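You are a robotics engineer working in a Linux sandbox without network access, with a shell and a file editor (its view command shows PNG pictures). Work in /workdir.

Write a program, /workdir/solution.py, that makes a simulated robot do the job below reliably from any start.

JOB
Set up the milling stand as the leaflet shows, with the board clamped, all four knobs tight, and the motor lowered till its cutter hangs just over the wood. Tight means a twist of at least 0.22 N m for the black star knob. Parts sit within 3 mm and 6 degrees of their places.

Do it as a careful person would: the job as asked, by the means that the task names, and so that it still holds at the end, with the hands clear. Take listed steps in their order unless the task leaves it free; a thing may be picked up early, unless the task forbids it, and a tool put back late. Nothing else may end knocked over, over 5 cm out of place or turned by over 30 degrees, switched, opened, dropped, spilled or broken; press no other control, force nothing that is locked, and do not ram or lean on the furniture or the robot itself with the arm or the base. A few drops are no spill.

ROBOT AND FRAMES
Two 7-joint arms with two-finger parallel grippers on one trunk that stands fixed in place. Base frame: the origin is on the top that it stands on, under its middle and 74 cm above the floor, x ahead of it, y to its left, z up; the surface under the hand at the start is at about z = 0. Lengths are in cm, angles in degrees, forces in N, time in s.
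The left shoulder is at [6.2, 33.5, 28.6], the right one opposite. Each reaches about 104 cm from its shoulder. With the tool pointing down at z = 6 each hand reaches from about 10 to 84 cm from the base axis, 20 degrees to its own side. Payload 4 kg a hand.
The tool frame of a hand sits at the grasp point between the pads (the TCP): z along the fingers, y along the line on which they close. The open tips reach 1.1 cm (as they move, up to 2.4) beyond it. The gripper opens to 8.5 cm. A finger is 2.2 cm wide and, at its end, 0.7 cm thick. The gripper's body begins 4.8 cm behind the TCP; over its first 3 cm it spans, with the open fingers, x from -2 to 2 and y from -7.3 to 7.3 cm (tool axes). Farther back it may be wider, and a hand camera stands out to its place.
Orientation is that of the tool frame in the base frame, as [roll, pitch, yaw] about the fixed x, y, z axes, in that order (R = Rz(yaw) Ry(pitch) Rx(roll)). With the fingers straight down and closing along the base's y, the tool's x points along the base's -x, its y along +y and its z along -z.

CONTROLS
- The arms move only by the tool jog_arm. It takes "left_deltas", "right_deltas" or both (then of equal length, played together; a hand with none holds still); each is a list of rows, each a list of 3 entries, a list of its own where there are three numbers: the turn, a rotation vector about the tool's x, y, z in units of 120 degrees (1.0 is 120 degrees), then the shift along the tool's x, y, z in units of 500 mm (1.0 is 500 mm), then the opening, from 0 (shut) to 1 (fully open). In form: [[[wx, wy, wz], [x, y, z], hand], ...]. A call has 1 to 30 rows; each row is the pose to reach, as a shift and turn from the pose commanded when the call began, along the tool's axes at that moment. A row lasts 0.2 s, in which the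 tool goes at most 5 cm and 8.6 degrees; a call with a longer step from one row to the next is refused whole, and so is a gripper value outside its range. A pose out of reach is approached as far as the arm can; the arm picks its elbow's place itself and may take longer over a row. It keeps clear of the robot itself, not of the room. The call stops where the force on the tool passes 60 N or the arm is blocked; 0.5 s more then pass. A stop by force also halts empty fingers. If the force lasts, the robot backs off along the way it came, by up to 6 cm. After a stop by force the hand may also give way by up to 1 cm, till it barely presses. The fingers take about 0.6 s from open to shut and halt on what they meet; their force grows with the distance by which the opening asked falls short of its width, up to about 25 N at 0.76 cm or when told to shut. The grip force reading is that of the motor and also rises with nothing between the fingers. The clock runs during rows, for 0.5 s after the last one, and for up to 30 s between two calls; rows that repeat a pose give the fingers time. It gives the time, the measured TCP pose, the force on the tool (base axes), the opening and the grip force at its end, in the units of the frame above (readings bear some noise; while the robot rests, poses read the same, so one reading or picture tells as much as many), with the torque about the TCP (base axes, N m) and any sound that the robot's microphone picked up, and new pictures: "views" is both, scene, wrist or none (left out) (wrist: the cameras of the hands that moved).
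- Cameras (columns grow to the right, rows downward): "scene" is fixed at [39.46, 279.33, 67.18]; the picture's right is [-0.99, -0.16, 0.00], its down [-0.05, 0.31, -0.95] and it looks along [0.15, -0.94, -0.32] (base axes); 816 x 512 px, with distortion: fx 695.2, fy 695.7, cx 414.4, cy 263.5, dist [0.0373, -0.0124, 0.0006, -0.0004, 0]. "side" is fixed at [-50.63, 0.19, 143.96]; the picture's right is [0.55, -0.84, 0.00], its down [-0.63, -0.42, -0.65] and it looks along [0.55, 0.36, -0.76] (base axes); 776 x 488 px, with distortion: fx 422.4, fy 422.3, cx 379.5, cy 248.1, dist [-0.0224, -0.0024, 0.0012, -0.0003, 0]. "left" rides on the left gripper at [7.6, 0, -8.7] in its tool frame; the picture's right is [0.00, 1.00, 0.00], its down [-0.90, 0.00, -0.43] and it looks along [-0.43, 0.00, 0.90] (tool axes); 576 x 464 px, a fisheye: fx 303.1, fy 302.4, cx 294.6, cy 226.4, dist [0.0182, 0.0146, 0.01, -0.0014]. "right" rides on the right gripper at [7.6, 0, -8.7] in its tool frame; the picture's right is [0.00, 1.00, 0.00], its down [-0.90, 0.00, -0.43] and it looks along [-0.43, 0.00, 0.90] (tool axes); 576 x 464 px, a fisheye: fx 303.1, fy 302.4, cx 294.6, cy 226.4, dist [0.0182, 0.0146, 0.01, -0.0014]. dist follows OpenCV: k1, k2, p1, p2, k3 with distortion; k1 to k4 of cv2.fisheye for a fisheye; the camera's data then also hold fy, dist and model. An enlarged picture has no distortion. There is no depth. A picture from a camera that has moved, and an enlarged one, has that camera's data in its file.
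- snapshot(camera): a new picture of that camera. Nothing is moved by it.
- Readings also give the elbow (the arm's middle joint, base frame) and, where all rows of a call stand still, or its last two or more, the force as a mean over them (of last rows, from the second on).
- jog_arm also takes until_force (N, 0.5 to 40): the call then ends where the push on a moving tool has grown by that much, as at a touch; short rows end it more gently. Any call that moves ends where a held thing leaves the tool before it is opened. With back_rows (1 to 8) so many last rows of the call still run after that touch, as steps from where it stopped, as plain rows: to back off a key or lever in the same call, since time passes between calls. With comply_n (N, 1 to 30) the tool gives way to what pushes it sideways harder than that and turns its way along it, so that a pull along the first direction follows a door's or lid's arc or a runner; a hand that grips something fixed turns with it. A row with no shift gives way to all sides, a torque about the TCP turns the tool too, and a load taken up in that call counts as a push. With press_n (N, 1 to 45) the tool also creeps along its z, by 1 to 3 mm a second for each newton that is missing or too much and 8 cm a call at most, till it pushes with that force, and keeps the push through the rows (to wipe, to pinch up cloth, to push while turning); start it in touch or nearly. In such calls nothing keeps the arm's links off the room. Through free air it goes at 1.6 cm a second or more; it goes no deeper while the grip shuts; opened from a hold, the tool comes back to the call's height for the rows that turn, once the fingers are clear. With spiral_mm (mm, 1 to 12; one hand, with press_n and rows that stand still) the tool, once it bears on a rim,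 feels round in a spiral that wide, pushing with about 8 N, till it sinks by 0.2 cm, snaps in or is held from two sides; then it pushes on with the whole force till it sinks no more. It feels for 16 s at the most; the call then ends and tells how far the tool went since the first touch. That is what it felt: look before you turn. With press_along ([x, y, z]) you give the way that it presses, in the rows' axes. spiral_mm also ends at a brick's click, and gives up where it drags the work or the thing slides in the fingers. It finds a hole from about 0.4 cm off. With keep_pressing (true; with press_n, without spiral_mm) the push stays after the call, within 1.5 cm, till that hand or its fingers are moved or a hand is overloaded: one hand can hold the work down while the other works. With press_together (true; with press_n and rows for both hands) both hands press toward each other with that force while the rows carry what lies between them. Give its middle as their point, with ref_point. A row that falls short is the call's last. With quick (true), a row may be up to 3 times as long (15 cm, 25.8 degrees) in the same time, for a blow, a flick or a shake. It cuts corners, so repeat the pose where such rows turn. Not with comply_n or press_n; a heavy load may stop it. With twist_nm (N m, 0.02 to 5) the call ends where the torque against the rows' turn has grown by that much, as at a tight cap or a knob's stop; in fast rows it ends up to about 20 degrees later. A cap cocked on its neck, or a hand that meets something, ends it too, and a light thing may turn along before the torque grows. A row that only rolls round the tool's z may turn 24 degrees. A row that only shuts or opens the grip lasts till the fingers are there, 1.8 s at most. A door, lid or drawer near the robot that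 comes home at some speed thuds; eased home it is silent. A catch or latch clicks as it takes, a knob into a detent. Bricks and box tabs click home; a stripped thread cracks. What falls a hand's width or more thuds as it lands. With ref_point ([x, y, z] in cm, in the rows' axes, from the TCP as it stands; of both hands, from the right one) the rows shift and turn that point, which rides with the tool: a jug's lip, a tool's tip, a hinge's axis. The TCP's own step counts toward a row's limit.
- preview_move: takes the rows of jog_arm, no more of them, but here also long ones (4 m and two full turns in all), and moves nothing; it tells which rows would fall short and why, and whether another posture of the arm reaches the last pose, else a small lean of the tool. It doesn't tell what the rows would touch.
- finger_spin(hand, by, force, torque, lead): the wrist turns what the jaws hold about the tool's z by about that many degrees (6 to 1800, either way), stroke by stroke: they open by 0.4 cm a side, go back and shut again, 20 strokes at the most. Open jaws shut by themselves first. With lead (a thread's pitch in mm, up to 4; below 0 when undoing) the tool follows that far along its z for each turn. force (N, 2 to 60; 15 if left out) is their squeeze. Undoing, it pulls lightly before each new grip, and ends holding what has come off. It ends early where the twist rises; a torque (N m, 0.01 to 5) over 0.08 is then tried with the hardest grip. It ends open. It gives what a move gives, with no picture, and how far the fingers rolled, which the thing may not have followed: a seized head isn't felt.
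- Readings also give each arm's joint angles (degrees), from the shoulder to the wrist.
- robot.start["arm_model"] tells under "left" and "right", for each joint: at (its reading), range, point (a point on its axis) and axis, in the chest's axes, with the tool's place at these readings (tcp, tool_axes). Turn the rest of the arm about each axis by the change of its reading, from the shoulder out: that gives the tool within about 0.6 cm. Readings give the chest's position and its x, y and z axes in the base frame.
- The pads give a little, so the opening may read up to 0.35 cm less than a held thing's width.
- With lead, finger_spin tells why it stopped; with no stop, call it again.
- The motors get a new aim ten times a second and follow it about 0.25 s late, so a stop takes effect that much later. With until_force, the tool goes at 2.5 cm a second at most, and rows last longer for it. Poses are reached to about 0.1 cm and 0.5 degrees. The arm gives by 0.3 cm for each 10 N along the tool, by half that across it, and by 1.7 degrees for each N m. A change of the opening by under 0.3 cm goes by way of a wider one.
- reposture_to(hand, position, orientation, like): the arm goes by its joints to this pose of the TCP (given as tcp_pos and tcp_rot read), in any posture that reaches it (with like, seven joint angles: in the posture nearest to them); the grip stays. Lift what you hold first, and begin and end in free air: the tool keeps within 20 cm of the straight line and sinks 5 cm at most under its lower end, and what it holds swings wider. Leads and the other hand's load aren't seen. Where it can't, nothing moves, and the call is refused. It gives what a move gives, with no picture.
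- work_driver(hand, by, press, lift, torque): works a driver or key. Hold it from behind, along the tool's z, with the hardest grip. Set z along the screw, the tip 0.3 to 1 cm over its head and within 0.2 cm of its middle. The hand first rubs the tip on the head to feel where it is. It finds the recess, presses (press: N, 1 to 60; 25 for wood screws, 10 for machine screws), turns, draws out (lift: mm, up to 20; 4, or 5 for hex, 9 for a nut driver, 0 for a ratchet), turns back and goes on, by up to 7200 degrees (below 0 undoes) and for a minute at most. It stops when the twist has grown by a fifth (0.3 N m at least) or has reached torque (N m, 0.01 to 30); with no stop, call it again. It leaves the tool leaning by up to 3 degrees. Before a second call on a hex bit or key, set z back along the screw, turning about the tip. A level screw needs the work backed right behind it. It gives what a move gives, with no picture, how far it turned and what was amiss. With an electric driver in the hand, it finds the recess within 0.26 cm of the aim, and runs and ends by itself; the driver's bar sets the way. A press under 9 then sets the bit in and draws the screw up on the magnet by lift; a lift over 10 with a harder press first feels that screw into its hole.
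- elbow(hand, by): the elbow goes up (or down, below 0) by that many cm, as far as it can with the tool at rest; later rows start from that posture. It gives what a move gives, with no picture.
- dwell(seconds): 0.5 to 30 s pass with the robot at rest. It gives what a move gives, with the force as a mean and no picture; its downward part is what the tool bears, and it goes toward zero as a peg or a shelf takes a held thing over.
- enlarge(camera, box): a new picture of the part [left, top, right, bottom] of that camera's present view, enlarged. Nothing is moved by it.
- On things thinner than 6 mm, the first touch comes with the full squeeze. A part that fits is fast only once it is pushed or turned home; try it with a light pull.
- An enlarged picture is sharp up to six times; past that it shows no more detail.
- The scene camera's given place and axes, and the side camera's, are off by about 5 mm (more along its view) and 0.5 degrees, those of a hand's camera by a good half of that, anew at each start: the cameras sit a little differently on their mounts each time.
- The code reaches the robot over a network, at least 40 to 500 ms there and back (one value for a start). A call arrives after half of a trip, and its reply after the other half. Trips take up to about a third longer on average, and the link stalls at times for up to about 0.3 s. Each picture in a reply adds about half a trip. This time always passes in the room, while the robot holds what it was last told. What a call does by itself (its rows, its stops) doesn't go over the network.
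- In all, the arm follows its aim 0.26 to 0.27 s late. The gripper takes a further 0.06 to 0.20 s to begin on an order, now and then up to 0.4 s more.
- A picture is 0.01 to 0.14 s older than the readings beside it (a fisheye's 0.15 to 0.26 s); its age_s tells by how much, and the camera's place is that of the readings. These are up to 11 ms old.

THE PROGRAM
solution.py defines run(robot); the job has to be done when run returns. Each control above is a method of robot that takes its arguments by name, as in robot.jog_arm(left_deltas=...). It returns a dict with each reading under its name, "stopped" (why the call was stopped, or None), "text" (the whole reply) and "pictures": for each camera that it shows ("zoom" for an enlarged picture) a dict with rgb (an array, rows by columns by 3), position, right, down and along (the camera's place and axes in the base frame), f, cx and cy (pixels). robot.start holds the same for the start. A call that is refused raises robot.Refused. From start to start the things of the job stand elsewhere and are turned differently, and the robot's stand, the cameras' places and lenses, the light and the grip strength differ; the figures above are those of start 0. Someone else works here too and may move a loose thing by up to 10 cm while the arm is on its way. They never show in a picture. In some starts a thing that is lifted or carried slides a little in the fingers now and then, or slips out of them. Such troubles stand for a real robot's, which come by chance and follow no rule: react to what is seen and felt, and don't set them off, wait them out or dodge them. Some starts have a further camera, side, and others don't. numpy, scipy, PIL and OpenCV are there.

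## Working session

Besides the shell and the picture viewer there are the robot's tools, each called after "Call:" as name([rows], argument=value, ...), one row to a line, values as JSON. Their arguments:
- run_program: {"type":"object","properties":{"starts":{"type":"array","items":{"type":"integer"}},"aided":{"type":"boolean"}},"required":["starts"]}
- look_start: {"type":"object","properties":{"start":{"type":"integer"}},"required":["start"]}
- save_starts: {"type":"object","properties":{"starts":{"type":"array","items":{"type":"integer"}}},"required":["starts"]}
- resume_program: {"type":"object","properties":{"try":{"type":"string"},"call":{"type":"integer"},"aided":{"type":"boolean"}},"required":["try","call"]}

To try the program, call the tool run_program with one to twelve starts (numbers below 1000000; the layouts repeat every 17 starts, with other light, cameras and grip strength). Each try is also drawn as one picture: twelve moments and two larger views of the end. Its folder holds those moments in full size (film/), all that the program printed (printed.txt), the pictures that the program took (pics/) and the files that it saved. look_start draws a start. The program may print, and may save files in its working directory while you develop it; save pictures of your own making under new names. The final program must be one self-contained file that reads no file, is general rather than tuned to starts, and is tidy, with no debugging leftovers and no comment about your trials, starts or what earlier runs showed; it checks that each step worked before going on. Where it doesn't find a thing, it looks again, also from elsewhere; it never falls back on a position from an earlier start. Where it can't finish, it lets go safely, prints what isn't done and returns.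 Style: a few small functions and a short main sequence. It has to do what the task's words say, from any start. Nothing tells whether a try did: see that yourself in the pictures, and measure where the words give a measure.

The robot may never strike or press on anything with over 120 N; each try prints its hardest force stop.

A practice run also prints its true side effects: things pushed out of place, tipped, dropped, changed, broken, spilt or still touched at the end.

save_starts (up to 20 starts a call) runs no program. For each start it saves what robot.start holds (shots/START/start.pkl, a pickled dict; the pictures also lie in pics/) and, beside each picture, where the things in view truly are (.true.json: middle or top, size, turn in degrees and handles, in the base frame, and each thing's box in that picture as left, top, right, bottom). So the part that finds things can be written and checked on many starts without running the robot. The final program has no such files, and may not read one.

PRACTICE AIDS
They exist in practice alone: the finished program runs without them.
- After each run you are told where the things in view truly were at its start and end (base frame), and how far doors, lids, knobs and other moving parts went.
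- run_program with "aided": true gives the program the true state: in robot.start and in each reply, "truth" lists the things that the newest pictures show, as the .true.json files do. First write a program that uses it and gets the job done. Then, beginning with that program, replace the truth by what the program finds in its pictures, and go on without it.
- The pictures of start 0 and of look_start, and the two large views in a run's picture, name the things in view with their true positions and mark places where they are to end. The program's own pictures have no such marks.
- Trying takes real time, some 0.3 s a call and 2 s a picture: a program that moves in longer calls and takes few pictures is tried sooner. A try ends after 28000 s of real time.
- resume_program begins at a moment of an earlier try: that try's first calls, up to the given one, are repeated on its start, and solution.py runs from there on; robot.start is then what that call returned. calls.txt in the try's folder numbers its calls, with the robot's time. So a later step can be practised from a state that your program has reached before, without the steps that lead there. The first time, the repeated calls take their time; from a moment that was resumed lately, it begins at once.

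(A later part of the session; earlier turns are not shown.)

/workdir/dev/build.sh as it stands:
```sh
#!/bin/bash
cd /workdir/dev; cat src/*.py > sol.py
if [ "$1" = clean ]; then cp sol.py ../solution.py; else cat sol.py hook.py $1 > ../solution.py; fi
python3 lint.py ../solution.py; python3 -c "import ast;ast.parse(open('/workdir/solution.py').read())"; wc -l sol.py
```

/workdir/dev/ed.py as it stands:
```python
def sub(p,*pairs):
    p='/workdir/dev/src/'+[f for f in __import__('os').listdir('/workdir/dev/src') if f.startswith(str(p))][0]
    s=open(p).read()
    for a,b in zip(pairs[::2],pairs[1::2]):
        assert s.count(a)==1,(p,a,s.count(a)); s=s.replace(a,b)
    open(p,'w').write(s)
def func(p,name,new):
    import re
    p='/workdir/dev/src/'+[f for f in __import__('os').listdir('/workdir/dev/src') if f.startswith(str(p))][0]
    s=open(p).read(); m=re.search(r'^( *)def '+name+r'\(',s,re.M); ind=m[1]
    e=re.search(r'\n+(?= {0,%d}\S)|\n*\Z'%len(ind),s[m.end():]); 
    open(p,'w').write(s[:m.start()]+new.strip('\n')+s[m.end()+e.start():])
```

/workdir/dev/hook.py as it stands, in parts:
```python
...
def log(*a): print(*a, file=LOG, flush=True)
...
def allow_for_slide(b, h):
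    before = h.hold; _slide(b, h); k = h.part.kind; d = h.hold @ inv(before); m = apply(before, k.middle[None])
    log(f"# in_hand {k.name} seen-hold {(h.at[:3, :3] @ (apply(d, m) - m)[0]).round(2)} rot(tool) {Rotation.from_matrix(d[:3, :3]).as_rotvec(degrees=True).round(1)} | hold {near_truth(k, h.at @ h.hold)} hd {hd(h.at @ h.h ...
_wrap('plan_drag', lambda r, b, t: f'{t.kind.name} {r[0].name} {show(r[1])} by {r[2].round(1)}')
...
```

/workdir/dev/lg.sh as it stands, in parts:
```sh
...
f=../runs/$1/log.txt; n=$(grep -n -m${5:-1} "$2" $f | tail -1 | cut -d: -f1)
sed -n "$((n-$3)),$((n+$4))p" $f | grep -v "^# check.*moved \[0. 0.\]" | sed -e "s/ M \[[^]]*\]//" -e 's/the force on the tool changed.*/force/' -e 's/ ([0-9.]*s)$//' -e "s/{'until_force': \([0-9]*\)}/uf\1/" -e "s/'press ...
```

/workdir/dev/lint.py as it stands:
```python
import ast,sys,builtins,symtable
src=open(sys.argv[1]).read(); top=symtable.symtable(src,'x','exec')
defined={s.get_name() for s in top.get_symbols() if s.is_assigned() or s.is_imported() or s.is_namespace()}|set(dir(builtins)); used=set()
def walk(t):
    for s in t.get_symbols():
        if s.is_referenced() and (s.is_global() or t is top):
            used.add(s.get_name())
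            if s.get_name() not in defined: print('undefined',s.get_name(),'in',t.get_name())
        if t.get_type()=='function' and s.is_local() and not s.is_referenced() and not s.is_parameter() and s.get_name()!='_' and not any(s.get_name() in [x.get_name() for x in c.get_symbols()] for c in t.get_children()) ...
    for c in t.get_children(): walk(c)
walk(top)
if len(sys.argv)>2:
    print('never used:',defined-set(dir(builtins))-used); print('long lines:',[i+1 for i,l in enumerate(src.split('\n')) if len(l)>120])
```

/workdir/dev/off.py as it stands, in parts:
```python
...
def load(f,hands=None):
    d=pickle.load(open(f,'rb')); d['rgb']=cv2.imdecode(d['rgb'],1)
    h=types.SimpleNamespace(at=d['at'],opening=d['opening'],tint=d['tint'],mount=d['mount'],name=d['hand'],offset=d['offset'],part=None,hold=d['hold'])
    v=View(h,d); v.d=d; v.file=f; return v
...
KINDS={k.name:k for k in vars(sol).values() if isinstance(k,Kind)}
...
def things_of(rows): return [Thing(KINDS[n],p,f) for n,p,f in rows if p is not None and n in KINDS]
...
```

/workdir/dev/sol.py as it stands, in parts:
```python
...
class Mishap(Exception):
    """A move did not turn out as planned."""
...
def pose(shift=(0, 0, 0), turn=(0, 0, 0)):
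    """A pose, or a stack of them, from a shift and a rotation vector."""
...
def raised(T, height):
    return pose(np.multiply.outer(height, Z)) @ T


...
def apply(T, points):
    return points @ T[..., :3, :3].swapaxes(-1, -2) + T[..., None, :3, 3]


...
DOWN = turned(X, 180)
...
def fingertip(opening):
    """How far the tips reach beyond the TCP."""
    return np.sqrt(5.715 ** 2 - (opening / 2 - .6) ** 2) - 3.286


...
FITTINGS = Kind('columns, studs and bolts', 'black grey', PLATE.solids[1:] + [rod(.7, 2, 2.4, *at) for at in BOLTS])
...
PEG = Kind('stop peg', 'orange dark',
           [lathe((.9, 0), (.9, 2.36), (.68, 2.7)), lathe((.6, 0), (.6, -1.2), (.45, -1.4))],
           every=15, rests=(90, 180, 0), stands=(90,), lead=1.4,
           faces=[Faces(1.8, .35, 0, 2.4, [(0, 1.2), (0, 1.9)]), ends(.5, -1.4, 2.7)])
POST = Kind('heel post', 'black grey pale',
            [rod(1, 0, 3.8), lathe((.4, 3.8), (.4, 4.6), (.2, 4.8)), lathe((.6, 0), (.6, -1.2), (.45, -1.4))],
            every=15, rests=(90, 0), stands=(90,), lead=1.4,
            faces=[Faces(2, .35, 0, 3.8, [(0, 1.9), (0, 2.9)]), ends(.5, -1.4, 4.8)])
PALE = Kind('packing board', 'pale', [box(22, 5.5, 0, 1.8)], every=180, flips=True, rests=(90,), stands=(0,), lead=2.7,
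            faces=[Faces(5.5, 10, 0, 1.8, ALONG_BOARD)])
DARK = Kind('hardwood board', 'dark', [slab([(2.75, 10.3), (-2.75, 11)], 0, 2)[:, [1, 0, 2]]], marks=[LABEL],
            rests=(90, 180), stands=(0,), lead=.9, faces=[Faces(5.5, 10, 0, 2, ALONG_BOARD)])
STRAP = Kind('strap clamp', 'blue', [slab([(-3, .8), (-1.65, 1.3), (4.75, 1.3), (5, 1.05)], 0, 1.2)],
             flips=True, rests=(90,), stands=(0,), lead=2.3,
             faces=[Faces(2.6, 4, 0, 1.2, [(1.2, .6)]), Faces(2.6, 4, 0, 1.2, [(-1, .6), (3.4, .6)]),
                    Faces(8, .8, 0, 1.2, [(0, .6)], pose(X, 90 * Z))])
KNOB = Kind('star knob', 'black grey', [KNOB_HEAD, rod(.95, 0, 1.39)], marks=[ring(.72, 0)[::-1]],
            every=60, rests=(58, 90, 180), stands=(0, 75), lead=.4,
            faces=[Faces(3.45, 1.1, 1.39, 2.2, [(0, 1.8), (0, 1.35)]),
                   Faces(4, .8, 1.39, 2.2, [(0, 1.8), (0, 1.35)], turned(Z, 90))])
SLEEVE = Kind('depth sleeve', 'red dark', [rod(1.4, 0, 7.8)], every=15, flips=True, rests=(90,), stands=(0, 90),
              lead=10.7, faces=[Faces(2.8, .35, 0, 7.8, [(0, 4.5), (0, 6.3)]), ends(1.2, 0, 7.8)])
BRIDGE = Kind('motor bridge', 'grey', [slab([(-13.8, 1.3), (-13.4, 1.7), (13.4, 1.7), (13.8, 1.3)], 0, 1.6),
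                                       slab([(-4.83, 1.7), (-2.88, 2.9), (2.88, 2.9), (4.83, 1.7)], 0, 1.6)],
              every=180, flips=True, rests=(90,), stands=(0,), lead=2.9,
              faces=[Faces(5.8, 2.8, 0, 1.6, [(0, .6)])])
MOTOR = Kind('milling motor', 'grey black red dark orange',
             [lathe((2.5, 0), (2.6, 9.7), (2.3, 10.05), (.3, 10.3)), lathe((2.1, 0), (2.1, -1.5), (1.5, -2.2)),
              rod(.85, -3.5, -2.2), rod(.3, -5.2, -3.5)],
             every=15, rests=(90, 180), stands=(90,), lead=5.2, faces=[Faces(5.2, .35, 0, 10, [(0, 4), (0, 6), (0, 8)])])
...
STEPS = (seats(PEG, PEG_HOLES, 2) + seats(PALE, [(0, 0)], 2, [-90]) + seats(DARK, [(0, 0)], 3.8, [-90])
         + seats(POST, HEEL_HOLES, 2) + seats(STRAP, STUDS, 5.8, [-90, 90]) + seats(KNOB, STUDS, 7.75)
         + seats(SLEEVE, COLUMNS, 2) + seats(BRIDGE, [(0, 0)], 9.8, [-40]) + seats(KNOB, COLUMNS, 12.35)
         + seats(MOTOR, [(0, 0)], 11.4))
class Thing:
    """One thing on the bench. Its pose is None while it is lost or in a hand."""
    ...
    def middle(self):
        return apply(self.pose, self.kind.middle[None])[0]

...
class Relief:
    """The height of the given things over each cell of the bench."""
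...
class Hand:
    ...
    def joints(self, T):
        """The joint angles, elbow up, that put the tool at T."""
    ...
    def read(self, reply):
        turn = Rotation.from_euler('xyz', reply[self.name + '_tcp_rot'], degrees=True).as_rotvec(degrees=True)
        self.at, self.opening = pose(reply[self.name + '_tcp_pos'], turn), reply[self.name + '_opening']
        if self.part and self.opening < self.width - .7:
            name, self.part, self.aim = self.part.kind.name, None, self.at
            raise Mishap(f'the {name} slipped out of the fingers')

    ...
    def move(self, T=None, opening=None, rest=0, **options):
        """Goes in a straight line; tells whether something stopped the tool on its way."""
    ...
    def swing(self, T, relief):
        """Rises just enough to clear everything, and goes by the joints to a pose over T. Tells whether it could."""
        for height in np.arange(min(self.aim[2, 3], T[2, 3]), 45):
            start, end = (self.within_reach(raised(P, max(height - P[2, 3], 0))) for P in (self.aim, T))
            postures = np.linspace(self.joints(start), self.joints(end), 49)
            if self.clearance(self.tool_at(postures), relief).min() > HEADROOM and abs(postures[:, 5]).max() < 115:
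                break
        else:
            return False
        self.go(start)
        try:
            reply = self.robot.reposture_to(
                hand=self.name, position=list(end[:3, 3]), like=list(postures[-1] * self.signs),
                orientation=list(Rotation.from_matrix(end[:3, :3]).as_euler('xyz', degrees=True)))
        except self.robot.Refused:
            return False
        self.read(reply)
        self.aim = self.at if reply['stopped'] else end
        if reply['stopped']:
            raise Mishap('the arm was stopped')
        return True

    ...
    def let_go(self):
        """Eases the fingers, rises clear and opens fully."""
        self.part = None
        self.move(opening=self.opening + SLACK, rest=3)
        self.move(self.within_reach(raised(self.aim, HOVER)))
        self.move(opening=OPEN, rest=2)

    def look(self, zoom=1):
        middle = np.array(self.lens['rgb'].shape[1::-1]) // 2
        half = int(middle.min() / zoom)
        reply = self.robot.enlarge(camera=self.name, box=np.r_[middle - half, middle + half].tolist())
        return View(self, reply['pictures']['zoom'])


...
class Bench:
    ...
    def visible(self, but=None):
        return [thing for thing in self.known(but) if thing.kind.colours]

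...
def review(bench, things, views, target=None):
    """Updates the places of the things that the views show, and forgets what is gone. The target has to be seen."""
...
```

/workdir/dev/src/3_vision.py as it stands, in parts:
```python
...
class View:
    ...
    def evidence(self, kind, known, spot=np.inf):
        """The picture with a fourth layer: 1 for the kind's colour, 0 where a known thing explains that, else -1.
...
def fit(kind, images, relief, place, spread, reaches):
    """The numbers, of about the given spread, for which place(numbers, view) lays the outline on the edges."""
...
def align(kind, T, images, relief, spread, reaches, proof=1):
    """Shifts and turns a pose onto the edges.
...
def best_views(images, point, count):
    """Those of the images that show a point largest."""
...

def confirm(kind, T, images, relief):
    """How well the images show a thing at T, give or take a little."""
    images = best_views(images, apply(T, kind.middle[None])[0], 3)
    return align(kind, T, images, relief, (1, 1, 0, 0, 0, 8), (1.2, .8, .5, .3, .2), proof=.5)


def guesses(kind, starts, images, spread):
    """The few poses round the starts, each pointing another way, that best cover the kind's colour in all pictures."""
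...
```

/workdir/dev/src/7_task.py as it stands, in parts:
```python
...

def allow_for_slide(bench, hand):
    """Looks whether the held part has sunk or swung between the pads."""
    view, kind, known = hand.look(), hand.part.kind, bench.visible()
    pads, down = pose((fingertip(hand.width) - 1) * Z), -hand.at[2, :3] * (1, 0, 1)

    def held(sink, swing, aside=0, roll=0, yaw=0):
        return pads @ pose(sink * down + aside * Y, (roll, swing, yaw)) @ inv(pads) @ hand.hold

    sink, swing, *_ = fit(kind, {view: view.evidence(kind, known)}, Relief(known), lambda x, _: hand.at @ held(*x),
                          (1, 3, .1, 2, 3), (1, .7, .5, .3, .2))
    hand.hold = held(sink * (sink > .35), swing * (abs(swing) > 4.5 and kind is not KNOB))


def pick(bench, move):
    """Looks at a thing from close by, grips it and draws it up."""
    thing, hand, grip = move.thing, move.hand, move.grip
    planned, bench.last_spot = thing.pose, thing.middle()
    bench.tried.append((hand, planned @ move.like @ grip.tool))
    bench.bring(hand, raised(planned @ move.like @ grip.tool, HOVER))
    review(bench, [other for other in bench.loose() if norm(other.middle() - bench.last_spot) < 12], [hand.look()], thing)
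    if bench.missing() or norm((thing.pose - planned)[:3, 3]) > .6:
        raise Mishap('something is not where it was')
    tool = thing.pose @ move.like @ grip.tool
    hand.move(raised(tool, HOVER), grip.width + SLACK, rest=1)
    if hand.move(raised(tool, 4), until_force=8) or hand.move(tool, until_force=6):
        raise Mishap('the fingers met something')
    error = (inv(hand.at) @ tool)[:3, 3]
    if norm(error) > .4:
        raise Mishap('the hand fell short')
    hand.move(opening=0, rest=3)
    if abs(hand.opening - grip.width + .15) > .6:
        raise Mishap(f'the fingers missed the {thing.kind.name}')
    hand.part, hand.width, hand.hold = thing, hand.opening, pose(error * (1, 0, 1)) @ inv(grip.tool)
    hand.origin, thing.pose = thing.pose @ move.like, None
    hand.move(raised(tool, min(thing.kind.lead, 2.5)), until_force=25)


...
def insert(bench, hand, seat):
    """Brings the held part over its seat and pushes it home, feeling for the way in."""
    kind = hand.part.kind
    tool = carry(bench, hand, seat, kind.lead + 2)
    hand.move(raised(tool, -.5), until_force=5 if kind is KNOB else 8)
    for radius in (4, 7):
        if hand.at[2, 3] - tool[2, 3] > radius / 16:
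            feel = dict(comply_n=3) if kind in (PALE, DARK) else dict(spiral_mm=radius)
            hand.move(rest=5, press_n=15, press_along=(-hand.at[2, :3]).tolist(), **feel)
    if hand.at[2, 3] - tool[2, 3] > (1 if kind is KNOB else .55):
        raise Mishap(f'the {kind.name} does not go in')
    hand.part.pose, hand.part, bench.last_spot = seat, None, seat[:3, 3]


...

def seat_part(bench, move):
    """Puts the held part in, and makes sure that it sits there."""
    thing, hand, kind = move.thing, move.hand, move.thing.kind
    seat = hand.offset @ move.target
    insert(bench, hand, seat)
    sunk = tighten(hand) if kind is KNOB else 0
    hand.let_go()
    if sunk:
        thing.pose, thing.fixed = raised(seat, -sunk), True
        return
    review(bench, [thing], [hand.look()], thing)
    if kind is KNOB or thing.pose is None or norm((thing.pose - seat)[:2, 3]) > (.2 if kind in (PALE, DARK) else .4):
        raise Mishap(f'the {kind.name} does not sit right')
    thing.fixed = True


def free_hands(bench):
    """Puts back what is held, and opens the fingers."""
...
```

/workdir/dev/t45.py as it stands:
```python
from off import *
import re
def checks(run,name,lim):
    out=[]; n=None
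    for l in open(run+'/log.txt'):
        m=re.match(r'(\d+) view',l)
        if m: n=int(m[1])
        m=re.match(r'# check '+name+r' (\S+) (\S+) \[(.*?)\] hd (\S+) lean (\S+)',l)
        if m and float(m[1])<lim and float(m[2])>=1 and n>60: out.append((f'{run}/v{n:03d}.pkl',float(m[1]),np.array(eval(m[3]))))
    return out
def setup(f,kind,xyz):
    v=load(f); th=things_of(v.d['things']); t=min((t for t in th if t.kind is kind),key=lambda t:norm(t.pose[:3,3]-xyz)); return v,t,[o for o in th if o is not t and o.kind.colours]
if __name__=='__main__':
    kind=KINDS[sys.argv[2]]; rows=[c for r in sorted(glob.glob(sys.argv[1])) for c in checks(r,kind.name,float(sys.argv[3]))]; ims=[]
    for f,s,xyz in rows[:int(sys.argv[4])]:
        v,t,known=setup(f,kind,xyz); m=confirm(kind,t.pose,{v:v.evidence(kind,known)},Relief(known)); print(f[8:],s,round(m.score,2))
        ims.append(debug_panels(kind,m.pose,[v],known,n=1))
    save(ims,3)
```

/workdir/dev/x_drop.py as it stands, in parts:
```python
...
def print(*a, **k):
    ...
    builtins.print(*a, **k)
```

```bash
cd /workdir/dev && export OMP_NUM_THREADS=1 OPENBLAS_NUM_THREADS=1 && cat > t46.py <<'E'
from t45 import *
from multiprocessing import Pool
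def sc(v,kind,T,known): return confirm(kind,T,{v:v.evidence(kind,known,T[:3,3])},Relief(known))
def one(run):
    pos=[];neg=[]; r=np.random.default_rng(0)
    for kind in (PEG,POST,PALE,DARK,STRAP,KNOB,SLEEVE,BRIDGE,MOTOR):
        for f,s,xyz in checks(run,kind.name,9):
            v,t,known=setup(f,kind,xyz); m=sc(v,kind,t.pose,known); tr=[x for x in v.d['truth'] if x['name'].endswith(kind.name)]
            e=min([norm(Thing(kind,m.pose).middle()-x['centre']) for x in tr]+[9])
            if e<.5 or kind is KNOB and s>.4: pos.append((kind.name,m.score,m.crisp,f[12:-4]))
            elif e>1: neg.append((kind.name,m.score,m.crisp,f[12:-4]))
            if r.random()<.3:
                a=r.uniform(0,6.3); T=pose(np.r_[np.cos(a),np.sin(a),0]*r.uniform(2.5,6))@t.pose; m=sc(v,kind,T,known)
                if m.shown>=1 and min([norm(Thing(kind,m.pose).middle()-x.middle()) for x in known+[t] if x.kind is kind])>1: neg.append((kind.name+' shift',m.score,m.crisp,f[12:-4]))
    for f in sorted(glob.glob(run+'/v*.pkl')):
        d=pickle.load(open(f,'rb')); th=things_of(d['things'])
        if not any(t.kind is FITTINGS for t in th) or d['held'] or any(p is None for n,p,_ in d['things']) and int(f[-7:-4])>50: continue
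        done=sum(t.fixed and bool(t.kind.faces) for t in th)
        for k,seat in STEPS[done:done+2]:
            T=th[1].pose@seat
            if any(t.kind is k and norm((t.pose-T)[:3,3])<3 for t in th) or norm(d['position']-T[:3,3])>32: continue
            m=sc(load(f),k,T,[t for t in th if t.kind.colours])
            if m.shown>=1: neg.append((k.name+' seat',m.score,m.crisp,f[12:-4]))
    return pos,neg
if __name__=='__main__':
  P=[];N=[]
  for p,n in Pool(2).imap(one,sorted(glob.glob('../runs/016*'))): P+=p;N+=n
  pickle.dump((P,N),open('pn.pkl','wb'))
  f=lambda r:' '.join(f'{a:.2f}/{b:.2f}'+(f'({c[5:]})' if i==0 else '') for i,(_,a,b,c) in enumerate(r))
  for k in sorted({p[0] for p in P}): r=[p for p in P if p[0]==k]; print('+',k,len(r),f(sorted(r,key=lambda p:p[1])[:4]),'|',f(sorted(r,key=lambda p:p[2])[:3]))
  for k in sorted({p[0] for p in N}): r=[p for p in N if p[0]==k]; print('-',k,len(r),f(sorted(r,key=lambda p:-p[1])[:4]),'|',f(sorted(r,key=lambda p:-p[2])[:3]))
E
time python3 t46.py
```

```text
+ depth sleeve 96 0.00/0.00(0/v167) 0.00/0.00 0.00/0.00 0.00/0.00 | 0.00/0.00(0/v167) 0.00/0.00 0.00/0.00
+ hardwood board 30 0.95/1.00(0/v146) 0.98/0.99 1.02/1.00 1.03/1.00 | 1.08/0.99(7/v126) 0.98/0.99 1.06/1.00
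+ heel post 149 0.00/0.00(1012/v164) 0.26/1.00 0.32/1.00 0.35/1.00 | 0.00/0.00(1012/v164) 0.82/0.96 0.90/0.98
+ milling motor 23 0.65/0.99(28/v448) 0.70/0.96 0.70/0.96 0.71/0.95 | 0.75/0.92(1008/v355) 0.79/0.92 0.72/0.93
+ motor bridge 49 0.71/1.00(1006/v250) 0.80/1.00 0.90/0.99 0.92/1.00 | 1.00/0.81(28/v397) 1.00/0.82 1.00/0.83
+ packing board 46 0.96/1.00(13/v107) 0.97/0.99 0.97/0.99 0.98/1.00 | 0.99/0.99(1006/v118) 0.99/0.99 0.99/0.99
+ star knob 240 0.00/0.00(0/v373) 0.00/0.00 0.00/0.00 0.00/0.00 | 0.00/0.00(0/v373) 0.00/0.00 0.00/0.00
+ stop peg 73 0.87/1.00(0/v081) 0.87/0.91 0.88/1.00 0.90/1.00 | 0.87/0.91(21/v077) 0.99/0.99 1.00/0.99
+ strap clamp 113 0.00/0.00(1012/v164) 0.00/0.00 0.00/0.00 0.00/0.00 | 0.00/0.00(1012/v164) 0.00/0.00 0.00/0.00
- depth sleeve seat 3 0.03/0.57(7/v341) 0.03/0.66 0.01/0.44 | 0.03/0.66(7/v366) 0.03/0.57 0.01/0.44
- depth sleeve shift 11 0.36/0.61(1012/v164) 0.01/0.26 0.00/0.00 0.00/0.03 | 0.36/0.61(1012/v164) -0.15/0.50 -0.22/0.42
- hardwood board seat 24 -0.16/0.62(16/v114) -0.16/0.72 -0.17/0.70 -0.17/0.71 | -0.18/0.72(14/v120) -0.18/0.72 -0.16/0.72
- hardwood board shift 5 0.62/0.78(15/v119) 0.36/0.65 0.34/0.69 0.27/0.70 | 0.62/0.78(15/v119) 0.27/0.70 0.34/0.69
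- heel post seat 4 0.01/0.45(28/v216) 0.00/0.47 0.00/0.53 -0.04/0.63 | -0.04/0.63(0/v146) 0.00/0.53 0.00/0.47
- heel post shift 47 0.67/0.54(7/v223) 0.47/0.50 0.44/0.49 0.41/0.45 | 0.03/0.81(1012/v162) 0.24/0.80 0.12/0.80
- milling motor shift 10 0.09/0.41(21/v475) 0.07/0.38 0.06/0.47 0.04/0.46 | -0.02/0.54(1012/v418) 0.06/0.47 0.04/0.46
- motor bridge 1 0.90/0.88(1012/v164) | 0.90/0.88(1012/v164)
- motor bridge seat 9 -0.01/0.47(16/v297) -0.01/0.84 -0.05/0.49 -0.07/0.50 | -0.01/0.84(1006/v312) -0.07/0.84 -0.09/0.83
- motor bridge shift 8 0.42/0.56(21/v167) 0.41/0.51 0.35/0.64 0.07/0.22 | 0.35/0.64(16/v232) 0.42/0.56 0.41/0.51
- packing board 5 0.67/0.69(28/v132) 0.67/0.69 0.67/0.67 0.38/0.47 | 0.67/0.69(28/v103) 0.67/0.69 0.67/0.67
- packing board seat 13 0.00/0.46(7/v135) -0.00/0.23 -0.00/0.26 -0.01/0.29 | 0.00/0.46(7/v135) -0.01/0.29 -0.00/0.26
- packing board shift 4 0.62/0.69(28/v095) 0.60/0.73 0.58/0.63 0.56/0.63 | 0.60/0.73(1012/v061) 0.62/0.69 0.56/0.63
- star knob 2 0.06/0.59(0/v369) 0.00/0.00 | 0.06/0.59(0/v369) 0.00/0.00
- star knob seat 12 0.02/0.42(28/v397) 0.01/0.40 0.00/0.28 0.00/0.27 | -0.25/0.48(0/v407) 0.02/0.42 0.01/0.40
- star knob shift 58 0.18/0.21(14/v610) 0.17/0.42 0.16/0.37 0.15/0.26 | 0.01/0.46(1006/v300) 0.17/0.42 0.02/0.38
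- stop peg seat 66 0.03/0.49(1006/v035) 0.02/0.48 0.02/0.49 0.02/0.42 | 0.02/0.49(21/v017) 0.03/0.49 0.02/0.48
- stop peg shift 12 0.40/0.98(14/v077) 0.36/0.85 0.18/0.97 0.17/0.52 | 0.40/0.98(14/v077) 0.18/0.97 0.36/0.85
- strap clamp shift 18 0.52/0.65(1012/v190) 0.51/0.61 0.40/0.53 0.39/0.55 | 0.52/0.65(1012/v190) -0.09/0.65 0.51/0.61
real	3m1.992s
user	4m59.503s
sys	0m44.886s
```

```bash
cd /workdir/dev && grep -E "check leaflet 0.[12]" ../runs/016*/log.txt | cut -c9-140; for s in 7 0 1012 28; do echo "## $s"; awk '/==== packing/{p=1} /==== hardwood/{p=0} p' ../runs/016_start$s/log.txt | grep -E "====|check pack|MISHAP|in_hand|press_n|force': 8|search|# plan" | sed -E 's/ M \[[^]]*\]//; s/ the force on the tool changed.*//; s/ \(.*s\)//; s/, .press_along[^]]*\]//; s/w 5.[0-9]* \[.*//' | cut -c1-190 | head -$([ $s = 28 ] && echo 34 || ([ $s = 7 ] && echo 24 || echo 8)); done
```

```text
016_start1006/log.txt:# check leaflet 0.26 0.775 [50.61, -22.93, 0.0] hd -1.1 lean 0.0 moved [0.16 0.55]  (0.2s)
016_start14/log.txt:# check leaflet 0.20 0.1 [50.82, -20.46, 0.0] hd 1.3 lean 0.0 moved [ 0.38 -0.02]  (0.2s)
016_start14/log.txt:# check leaflet 0.19 0.1 [50.81, -20.46, 0.0] hd 1.3 lean 0.0 moved [ 0.37 -0.01]  (0.1s)
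016_start14/log.txt:# check leaflet 0.19 0.1 [50.97, -20.7, 0.0] hd 2.8 lean 0.0 moved [ 0.53 -0.26]  (0.1s)
016_start14/log.txt:# check leaflet 0.15 0.075 [50.65, -20.4, 0.0] hd 0.9 lean 0.0 moved [0.21 0.04]  (0.1s)
016_start14/log.txt:# check leaflet 0.15 0.075 [50.66, -20.41, 0.0] hd 0.9 lean 0.0 moved [0.22 0.04]  (0.1s)
016_start14/log.txt:# check leaflet 0.10 0.05 [50.66, -20.41, 0.0] hd 0.9 lean 0.0 moved [0.22 0.03]  (0.1s)
016_start14/log.txt:# check leaflet 0.19 0.1 [50.91, -20.71, -0.0] hd 2.8 lean 0.0 moved [ 0.47 -0.26]  (0.1s)
016_start14/log.txt:# check leaflet 0.15 0.075 [50.65, -20.41, 0.0] hd 0.9 lean 0.0 moved [0.21 0.04]  (0.1s)
016_start14/log.txt:# check leaflet 0.17 0.1 [50.81, -20.46, 0.0] hd 1.3 lean 0.0 moved [ 0.37 -0.02]  (0.1s)
016_start14/log.txt:# check leaflet 0.11 0.075 [50.66, -20.43, 0.0] hd 1.1 lean 0.0 moved [0.21 0.02]  (0.1s)
016_start28/log.txt:# check leaflet 0.20 0.1 [51.01, -0.09, 0.0] hd 0.0 lean 0.0 moved [ 0.12 -0.15]  (0.4s)
016_start28/log.txt:# check leaflet 0.28 0.425 [51.14, 0.31, 0.0] hd 0.1 lean 0.0 moved [-0.03  0.32]  (0.2s)
## 7
==== packing board -> [30.48, -19.87, 2.0] hd -90.4 lean 0.0
# plan packing board left cost 2.1 tilt 0 at [34.4 15.1  2.4] grip [0.  0.  2.4] w 5.5 to seat
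# check packing board 1.00 3.25 [34.35, 15.1, 0.0] hd -87.9 lean 0.0 moved [-0.   -0.01] err [-0.05, 0.0, -0.0] true yaw -88.0 tilt 0
110 305s l jog {'until_force': 8} [34.39, 14.9, 6.39] [-179.9, 0.0, -87.9] F [0.0, 0.9, -0.2] w 6.45 [30, 28, -2, 125, 2, 25, 53]
# in_hand packing board seen-hold [ 0. -0.  0.] rot(tool) [0. 0. 0.] | hold  hd -90.2
117 322s l jog {'until_force': 8} [30.46, -20.05, 4.69] [-180.0, 0.7, -90.4] F [0.5, -0.6, 0.5] 
118 324s l jog {'press_n': 15, 'comply_n': 3} [30.44, -20.13, 4.67] [180.0, 0.6, -90.3] F [-0.9, 2.3, 12.4] 
# check packing board 0.28 3.125 [30.46, -19.9, 2.0] hd -94.0 lean 0.0 moved [-0.02  0.  ] 
!! MISHAP the packing board does not sit right
# search packing board 0.90 [30.43, -10.84, 6.76] hd -90.5 lean 25.3 err [-0.06, 0.18, -0.03] true yaw -90.0 tilt 26
# search packing board 0.89 [30.52, -11.72, 8.4] hd -90.7 lean 153.7 err [-0.02, 0.08, -0.01] true yaw -90.0 tilt 26
# plan packing board right cost 3.9 tilt 12 at [ 30.6 -11.6   9.4] grip [-0.5  0.   2.6] w 5.5 to seat
# check packing board 0.99 3.25 [30.49, -11.82, 8.4] hd -90.7 lean 153.7 moved [-0.03 -0.1 ] err [-0.06, -0.02, -0.01] true yaw -90.0 tilt 26
137 389s r jog {'until_force': 8} [30.51, -11.95, 13.49] [-177.0, -11.0, 90.2] F [0.3, 0.1, 0.3] w 6.4 [28, 15, -2, 127, -18, 35, 75]
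# in_hand packing board seen-hold [0. 0. 0.] rot(tool) [ 0. -0. -0.] | hold err [-0.06, -0.05, -0.01] true yaw -90.0 tilt 2 hd -90.3
144 403s r jog {'until_force': 8} [30.34, -19.42, 4.92] [-179.9, 14.8, 89.6] F [1.5, -0.4, -0.9] 
# check packing board 0.99 3.2 [30.4, -19.8, 2.0] hd -90.3 lean 0.0 moved [-0.13  0.18] err [0.0, -0.0, 0.0] true yaw -90.0 tilt 0
!! MISHAP the packing board does not sit right
# plan packing board left cost 3.4 tilt 0 at [ 30.4 -22.3   4.4] grip [-2.5  0.   2.4] w 5.5 to seat
# check packing board 0.99 3.175 [30.38, -19.73, 2.0] hd -90.2 lean 0.0 moved [-0.02  0.07] err [-0.02, 0.07, 0.0] true yaw -90.0 tilt 0
153 427s l jog {'until_force': 8} [30.37, -22.27, 8.35] [180.0, 0.2, -90.4] F [0.1, 1.0, 0.3] w 6.43 [65, 51, -1, 67, 1, 61, 23]
# in_hand packing board seen-hold [ 0. -0. -0.] rot(tool) [0. 0. 0.] | hold err [-0.03, 0.07, -0.02] true yaw -90.0 tilt 0 hd 89.6
161 442s l jog {'until_force': 8} [30.43, -22.16, 4.6] [179.9, 0.2, -90.2] F [0.3, -0.7, 0.0] 
# check packing board 0.98 3.15 [30.37, -19.66, 2.0] hd 90.2 lean 0.0 moved [-0.12  0.24] err [-0.03, 0.04, 0.0] true yaw -90.0 tilt 0
## 0
==== packing board -> [30.5, 20.25, 2.0] hd -90.2 lean 0.0
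# plan packing board left cost 2.8 tilt 0 at [35.8 54.5  2.4] grip [0.  0.  2.4] w 5.5 to seat
# check packing board 1.00 3.25 [35.74, 54.51, 0.0] hd -95.6 lean 0.0 moved [-0.02  0.02] err [-0.06, 0.11, 0.0] true yaw -96.0 tilt 0
100 238s l jog {'until_force': 8} [35.79, 54.52, 6.37] [-179.8, 0.0, 84.1] F [-0.2, 0.0, 0.4] w 6.43 [-34, 30, 1, 120, -1, 29, -46]
# in_hand packing board seen-hold [0. 0. 0.] rot(tool) [0. 0. 0.] | hold err [-0.02, -0.16, -0.03] true yaw 90.0 tilt 0 hd -89.9
108 256s l jog {'until_force': 8} [30.57, 20.11, 4.37] [180.0, -0.1, -89.9] F [0.1, -0.4, -1.2] 
# check packing board 1.00 3.2 [30.67, 20.24, 2.0] hd -89.9 lean 0.0 moved [0.12 0.19] err [0.07, 0.04, -0.0] true yaw 90.0 tilt 0
!! MISHAP the packing board does not sit right
## 1012
==== packing board -> [30.55, 20.14, 2.0] hd -90.1 lean 0.0
# plan packing board left cost 2.9 tilt 0 at [33.1 55.2  2.4] grip [ 0.   0.  -0.6] w 5.5 to seat
# check packing board 0.99 3.25 [33.12, 55.27, 0.0] hd -92.5 lean 0.0 moved [0.   0.09] err [0.12, -0.03, 0.0] true yaw -93.0 tilt 0
93 227s l jog {'until_force': 8} [33.01, 55.2, 6.36] [180.0, 0.0, 87.8] F [0.6, -0.4, -0.5] w 6.44 [-39, 29, 0, 123, 0, 27, -47]
# in_hand packing board seen-hold [0. 0. 0.] rot(tool) [0. 0. 0.] | hold err [0.03, 0.03, 0.01] true yaw 90.0 tilt 0 hd -89.9
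101 246s l jog {'until_force': 8} [30.52, 20.23, 4.58] [179.9, 0.0, -89.8] F [-0.3, -0.1, -1.7] 
# check packing board 0.98 3.25 [30.56, 20.26, 3.8] hd -90.0 lean 180.0 moved [0.01 0.22] err [0.06, 0.16, 0.0] true yaw 90.0 tilt 0
!! MISHAP the packing board does not sit right
## 28
==== packing board -> [30.7, 0.13, 2.0] hd -89.9 lean 0.0
# plan packing board left cost 2.8 tilt 0 at [34.  34.7  2.4] grip [0.  0.  2.4] w 5.5 to seat
# check packing board 0.99 3.25 [34.06, 34.68, 0.0] hd 81.9 lean 0.0 moved [ 0.09 -0.01] err [0.06, -0.02, 0.0] true yaw -98.0 tilt 0
97 228s l jog {'until_force': 8} [34.11, 34.71, 6.4] [179.9, 0.2, 82.1] F [0.3, -0.5, 0.0] w 6.4 [-3, 24, 1, 135, -1, 19, -76]
!! MISHAP the fingers met something
# plan packing board left cost 3.1 tilt 0 at [34.1 34.7  2.4] grip [0.  0.  2.4] w 5.5 to seat
# check packing board 0.67 3.25 [32.54, 34.91, 0.0] hd 81.2 lean 0.0 moved [-1.52  0.23] 
!! MISHAP something is not where it was
# plan packing board left cost 3.0 tilt 0 at [32.5 34.9  2.4] grip [0.  0.  2.4] w 5.5 to seat
# check packing board 0.67 3.25 [32.55, 34.91, 0.0] hd 81.2 lean 0.0 moved [ 0.01 -0.  ] 
107 259s l jog {'until_force': 8} [32.55, 35.02, 6.25] [179.9, 0.1, 81.0] F [-0.6, -0.4, 0.2] w 6.41 [-3, 23, 1, 138, -2, 17, -74]
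# in_hand packing board seen-hold [-0.    0.05  0.01] rot(tool) [-0.  -7.7 -0. ] | hold  hd 90.3
117 278s l jog {'until_force': 8} [30.45, 0.12, 6.65] [180.0, -7.4, -90.1] F [0.4, 0.6, -0.8] 
118 280s l jog {'press_n': 15, 'comply_n': 3} [30.49, 0.13, 6.64] [-179.9, -7.6, -90.1] F [-0.1, 2.2, 14.4] 
119 282s l jog {'press_n': 15, 'comply_n': 3} [30.5, 0.11, 6.64] [-179.9, -7.6, -90.1] F [-0.5, 1.5, 13.7] 
!! MISHAP the packing board does not go in
# in_hand packing board seen-hold [-0.01 -0.06 -0.34] rot(tool) [-0.  -9.7 -0. ] | hold  hd -98.6
# plan packing board right cost 4.1 tilt 15 at [32.5 34.4  2.6] grip [-0.5  0.   2.6] w 5.5 to seat
# check packing board 0.67 3.25 [32.27, 34.95, 0.0] hd -98.5 lean 0.0 moved [-0.29  0.04] 
134 318s r jog {'until_force': 8} [32.32, 34.54, 6.72] [179.9, -14.8, 81.4] F [0.0, -0.3, -0.1] w 6.39 [66, 59, -1, 55, -3, 50, 16]
# in_hand packing board seen-hold [ 0.   -0.08 -0.01] rot(tool) [-0.  -5.9  0. ] | hold  hd 90.3
142 332s r jog {'until_force': 8} [30.43, -0.37, 6.94] [179.9, -21.1, 90.4] F [0.2, -0.9, 0.4] 
143 334s r jog {'press_n': 15, 'comply_n': 3} [30.45, -0.33, 6.92] [179.8, -21.2, 90.5] F [-1.3, -1.2, 14.1] 
144 336s r jog {'press_n': 15, 'comply_n': 3} [30.44, -0.31, 6.93] [179.8, -21.2, 90.5] F [-1.7, -2.1, 13.3] 
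!! MISHAP the packing board does not go in
# in_hand packing board seen-hold [0. 0. 0.] rot(tool) [ 0. -0. -0.] | hold  hd 81.2
# plan packing board left cost 4.4 tilt 0 at [32.3 35.   2.4] grip [0.  0.  2.4] w 5.5 to seat
# check packing board 0.38 3.25 [32.46, 34.92, 0.0] hd 82.2 lean 0.0 moved [ 0.19 -0.03] 
!! MISHAP something is not where it was
# search packing board 0.88 [31.0, 25.38, 1.13] hd 81.3 lean 6.3 err [0.02, -0.02, -0.18] true yaw -99.0 tilt 6
# search packing board 0.90 [31.13, 25.39, 1.27] hd -98.9 lean 9.2 err [0.03, -0.0, -0.05] true yaw -99.0 tilt 6
# plan packing board right cost 3.8 tilt 9 at [30.5 23.3  4.2] grip [-2.5  0.   2.7] w 5.5 to seat
# check packing board 0.99 3.25 [31.12, 25.39, 1.27] hd -98.6 lean 9.2 moved [-0.01 -0.  ] err [0.03, -0.01, -0.05] true yaw -99.0 tilt 6
172 424s r jog {'until_force': 8} [30.62, 23.12, 8.27] [173.1, 5.9, 81.6] F [-0.7, 0.3, -0.1] w 6.43 [69, 56, -1, 58, 10, 70, 7]
```

```bash
cd /workdir/dev && export OMP_NUM_THREADS=1 OPENBLAS_NUM_THREADS=1 && cat > t47.py <<'E'
from t45 import *
from multiprocessing import Pool
def one(run):
    out=[]
    for f in sorted(glob.glob(run+'/v*.pkl')):
        d=pickle.load(open(f,'rb'))
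        if not d['held'] or d['held'] not in sys.argv[1]: continue
        v=load(f); kind=KINDS[d['held']]; known=[t for t in things_of(d['things']) if t.kind.colours]; T=d['at']@d['hold']; im={v:v.evidence(kind,known)}; rel=Relief(known)
        e=min([norm(Thing(kind,T).middle()-x['centre']) for x in d['truth'] if x['name'].endswith(kind.name)]+[99])
        ms=[confirm(kind,T@pose(s*X),im,rel) for s in (0,2,-2,6,-6)]
        out.append((kind.name,e,[(m.score,m.crisp,m.shown) for m in ms],f[12:-4]))
    return out
R=[r for o in Pool(2).imap(one,sorted(glob.glob('../runs/016*'))) for r in o]
for k in sorted({r[0] for r in R}):
    rs=[r for r in R if r[0]==k]; g=[r for r in rs if r[1]<1]; A=np.array([r[2] for r in g])
    print(k,len(g),'true min',A[:,0].min(0).round(2),'median',np.median(A,0)[:,:2].round(2).tolist())
    for r in rs:
        if r[1]>=1: print('    bad',round(r[1],1),np.round(r[2][0],2),r[3])
E
python3 t47.py 'packing board,hardwood board,strap clamp,motor bridge'
```

```text
hardwood board 12 true min [0.44 0.71 1.42] median [[0.88, 1.0], [0.46, 0.81], [0.34, 0.82], [0.0, 0.66], [0.21, 0.74]]
motor bridge 11 true min [0.55 0.87 1.05] median [[0.86, 0.95], [0.81, 0.94], [0.54, 0.85], [0.38, 0.76], [0.31, 0.65]]
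packing board 17 true min [0.98 0.95 1.95] median [[0.99, 1.0], [0.94, 0.94], [0.69, 0.73], [0.84, 0.85], [0.74, 0.66]]
    bad 3.3 [0.42 0.56 2.2 ] start28/v115
    bad 3.1 [0.33 0.54 2.02] start28/v123
    bad 3.2 [0.43 0.58 2.02] start28/v140
    bad 9.4 [0.15 0.33 1.9 ] start28/v147
    bad 9.6 [0.3  0.5  2.22] start7/v116
strap clamp 24 true min [0.72 0.79 1.85] median [[0.99, 1.0], [0.97, 1.0], [0.24, 0.57], [0.12, 0.37], [0.06, 0.64]]
```

```bash
cd /workdir/dev && export OMP_NUM_THREADS=1 OPENBLAS_NUM_THREADS=1 && python3 - <<'E'
from ed import *
func(3,'confirm','''
def confirm(kind, T, images, relief):
    """How well the images show a thing at T, give or take a little. A part has to be crisp, too."""
    images = best_views(images, apply(T, kind.middle[None])[0], 3)
    match = align(kind, T, images, relief, (1, 1, 0, 0, 0, 8), (1.2, .8, .5, .3, .2), proof=.5)
    return match._replace(score=match.score + 2 * (match.crisp - .88)) if kind.faces else match
''')
sub(2,'COLUMNS, 12.35','COLUMNS, 12.18')
sub(4,'''reply[self.name + '_opening']
''','''reply[self.name + '_opening']
        self.posture = self.signs * reply[self.name + '_joint angles']
''','''            postures = np.linspace(self.joints(start), self.joints(end), 49)''','''            postures = np.linspace(self.posture + self.joints(start) - self.joints(self.at), self.joints(end), 49)''')
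func(7,'allow_for_slide','''
def allow_for_slide(bench, hand):
    """Looks whether the held part has sunk or swung between the pads. Tells whether it is about where it should be."""
    view, kind, known = hand.look(), hand.part.kind, bench.visible()
    images, relief = {view: view.evidence(kind, known)}, Relief(known)
    pads, down = pose((fingertip(hand.width) - 1) * Z), -hand.at[2, :3] * (1, 0, 1)

    def held(sink, swing, aside=0, roll=0, yaw=0):
        return pads @ pose(sink * down + aside * Y, (roll, swing, yaw)) @ inv(pads) @ hand.hold

    sink, swing, *_ = fit(kind, images, relief, lambda x, _: hand.at @ held(*x), (1, 3, .1, 2, 3), (1, .7, .5, .3, .2))
    hand.hold = held(sink * (sink > .35), swing * (abs(swing) > 4.5 and kind is not KNOB))
    return kind.size < 20 or confirm(kind, hand.at @ hand.hold, images, relief).crisp > .62
''')
sub(7,'''    allow_for_slide(bench, hand)
    tool =''','''    if not allow_for_slide(bench, hand) and target is not hand.origin:
        raise Mishap(f'the {hand.part.kind.name} is not held as planned')
    tool =''','''    """Looks at a thing from close by, grips it and draws it up."""''','''    """Looks at a thing from close by, grips it and draws it up. A knob that is already on its thread stays there."""''',
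'''    hand.move(raised(tool, min(thing.kind.lead, 2.5)), until_force=25)
''','''    if hand.move(raised(tool, np.clip(thing.kind.lead, 1.5, 2.5)), until_force=22):
        hand.part, thing.pose = None, hand.origin
        hand.move(tool)
        if thing.kind is not KNOB or norm((thing.pose - move.target)[:2, 3]) > .6:
            raise Mishap(f'the {thing.kind.name} is stuck')
''','''    for radius in (4, 7):
        if hand.at[2, 3] - tool[2, 3] > radius / 16:''','''    for radius, allowed in (4, .12 if kind is KNOB else .25), (7, .45):
        if hand.at[2, 3] - tool[2, 3] > allowed:''')
func(7,'tighten','''
def tighten(hand, seat, least):
    """Spins the knob between the fingers down its thread. Tells whether it came tight after a least turn."""
    for _ in range(6):
        reply = hand.robot.finger_spin(hand=hand.name, by=1800, lead=1.25, torque=.35, force=20)
        hand.read(reply)
        hand.aim, hand.asked, least = hand.at, hand.opening, least - reply['fingers rolled']
        if hand.opening < 2 or 'rose to the torque' in reply['text']:
            return hand.opening > 2 and least <= 0
        hand.move(pose(seat[:3, 3] + 2.9 * Z, np.degrees(np.arctan2(hand.at[1, 0], hand.at[0, 0])) * Z) @ DOWN)
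    return False
''')
func(7,'seat_part','''
def seat_part(bench, move):
    """Puts the held part in, and makes sure that it sits there."""
    thing, hand, kind = move.thing, move.hand, move.thing.kind
    seat, fresh = hand.offset @ move.target, hand.part is not None
    if fresh:
        insert(bench, hand, seat)
    if kind is KNOB:
        thing.pose = raised(seat, -.4)
        thing.fixed = tighten(hand, seat, 1200 * fresh)
    hand.let_go()
    if not thing.fixed:
        review(bench, [thing], [hand.look()], thing)
        if kind is KNOB or thing.pose is None or norm((thing.pose - seat)[:2, 3]) > (.2 if kind in (PALE, DARK) else .4):
            raise Mishap(f'the {kind.name} does not sit right')
        thing.fixed = True
''')
E
sed -i 's/before = h.hold; _slide(b, h); k/before = h.hold; r = _slide(b, h); k/; s/hd {hd(h.at @ h.hold)}")/hd {hd(h.at @ h.hold)}"); return r/' hook.py; grep -n "stop" src/7_task.py | head; cat t6.py | head -30; cat t34.py | head -20
```

```text
from off import *
from multiprocessing import Pool
def one(s):
    vs=load_run(f'/workdir/runs/012_start{s}'); b=bench_of(s,vs); tr=truths(vs); out=[]
    for n in ('left','right'):
        v=start_view(s%17,n); v.hand.mount=[w for w in vs if getattr(w.hand,'name','')==n][0].hand.mount; vs.append(v)
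    t0=time.process_time()
    os=sol.search
    def srch(kind,*a):
        r=os(kind,*a); e=terr(Thing(kind,r.pose),tr)
        out.append(f"{kind.name.split()[-1][:4]} {r.score:.2f}"+('' if r.pose is None else f" {norm(e[0][:2])*10:.0f}mm" + (f"/{e[1]:.0f}d" if abs(e[1])>2 else '') if e else f" @{r.pose[0,3]:.1f},{r.pose[1,3]-b.plate.pose[1,3]:.1f}")); return r
    sol.search=srch
    try: take_stock(b,vs,[],False)
    except Mishap: pass
    sol.search=os
    pickle.dump([(t.kind.name,t.pose,t.fixed) for t in b.things],open(f'/workdir/dev/stock{s}.pkl','wb'))
    return f'{s} ({time.process_time()-t0:.0f}s): '+'; '.join(out)
if __name__=='__main__':
    for r in Pool(2).imap(one,[int(a) for a in sys.argv[1:]] or range(1,13)): print(r)
from off import *
from multiprocessing import Pool
def one(s):
    vs=load_run(f'/workdir/runs/012_start{s}'); known=[t for t in things_of(pickle.load(open(f'stock{s}.pkl','rb'))) if t.kind.colours]
    return f'{s}: '+' '.join(f"{k.name.split()[-1]} {search(k,vs,known).score:.2f}" for k in (PEG,POST,KNOB,SLEEVE,STRAP))
for r in Pool(2).imap(one,range(1,13)): print(r)
```

```bash
cd /workdir/dev && cat > x_knob.py <<'E'

# ================= knob fault test (development only)
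KN = dict(n=0, bad=int(time.time() * 1000) % 6)
_tighten = tighten
def tighten(hand, seat, least):
    KN['n'] += 1
    if KN['n'] - 1 != KN['bad']: return _tighten(hand, seat, least)
    reply = hand.robot.finger_spin(hand=hand.name, by=[30, 400, 1800][int(time.time() * 1000) % 3], lead=1.25, torque=.35, force=20)
    hand.read(reply); hand.aim, hand.asked = hand.at, hand.opening; log('!! MISHAP fault injected here')
    return False
E
./build.sh x_knob.py | grep -v ^unused
```

```text
1179 sol.py
```

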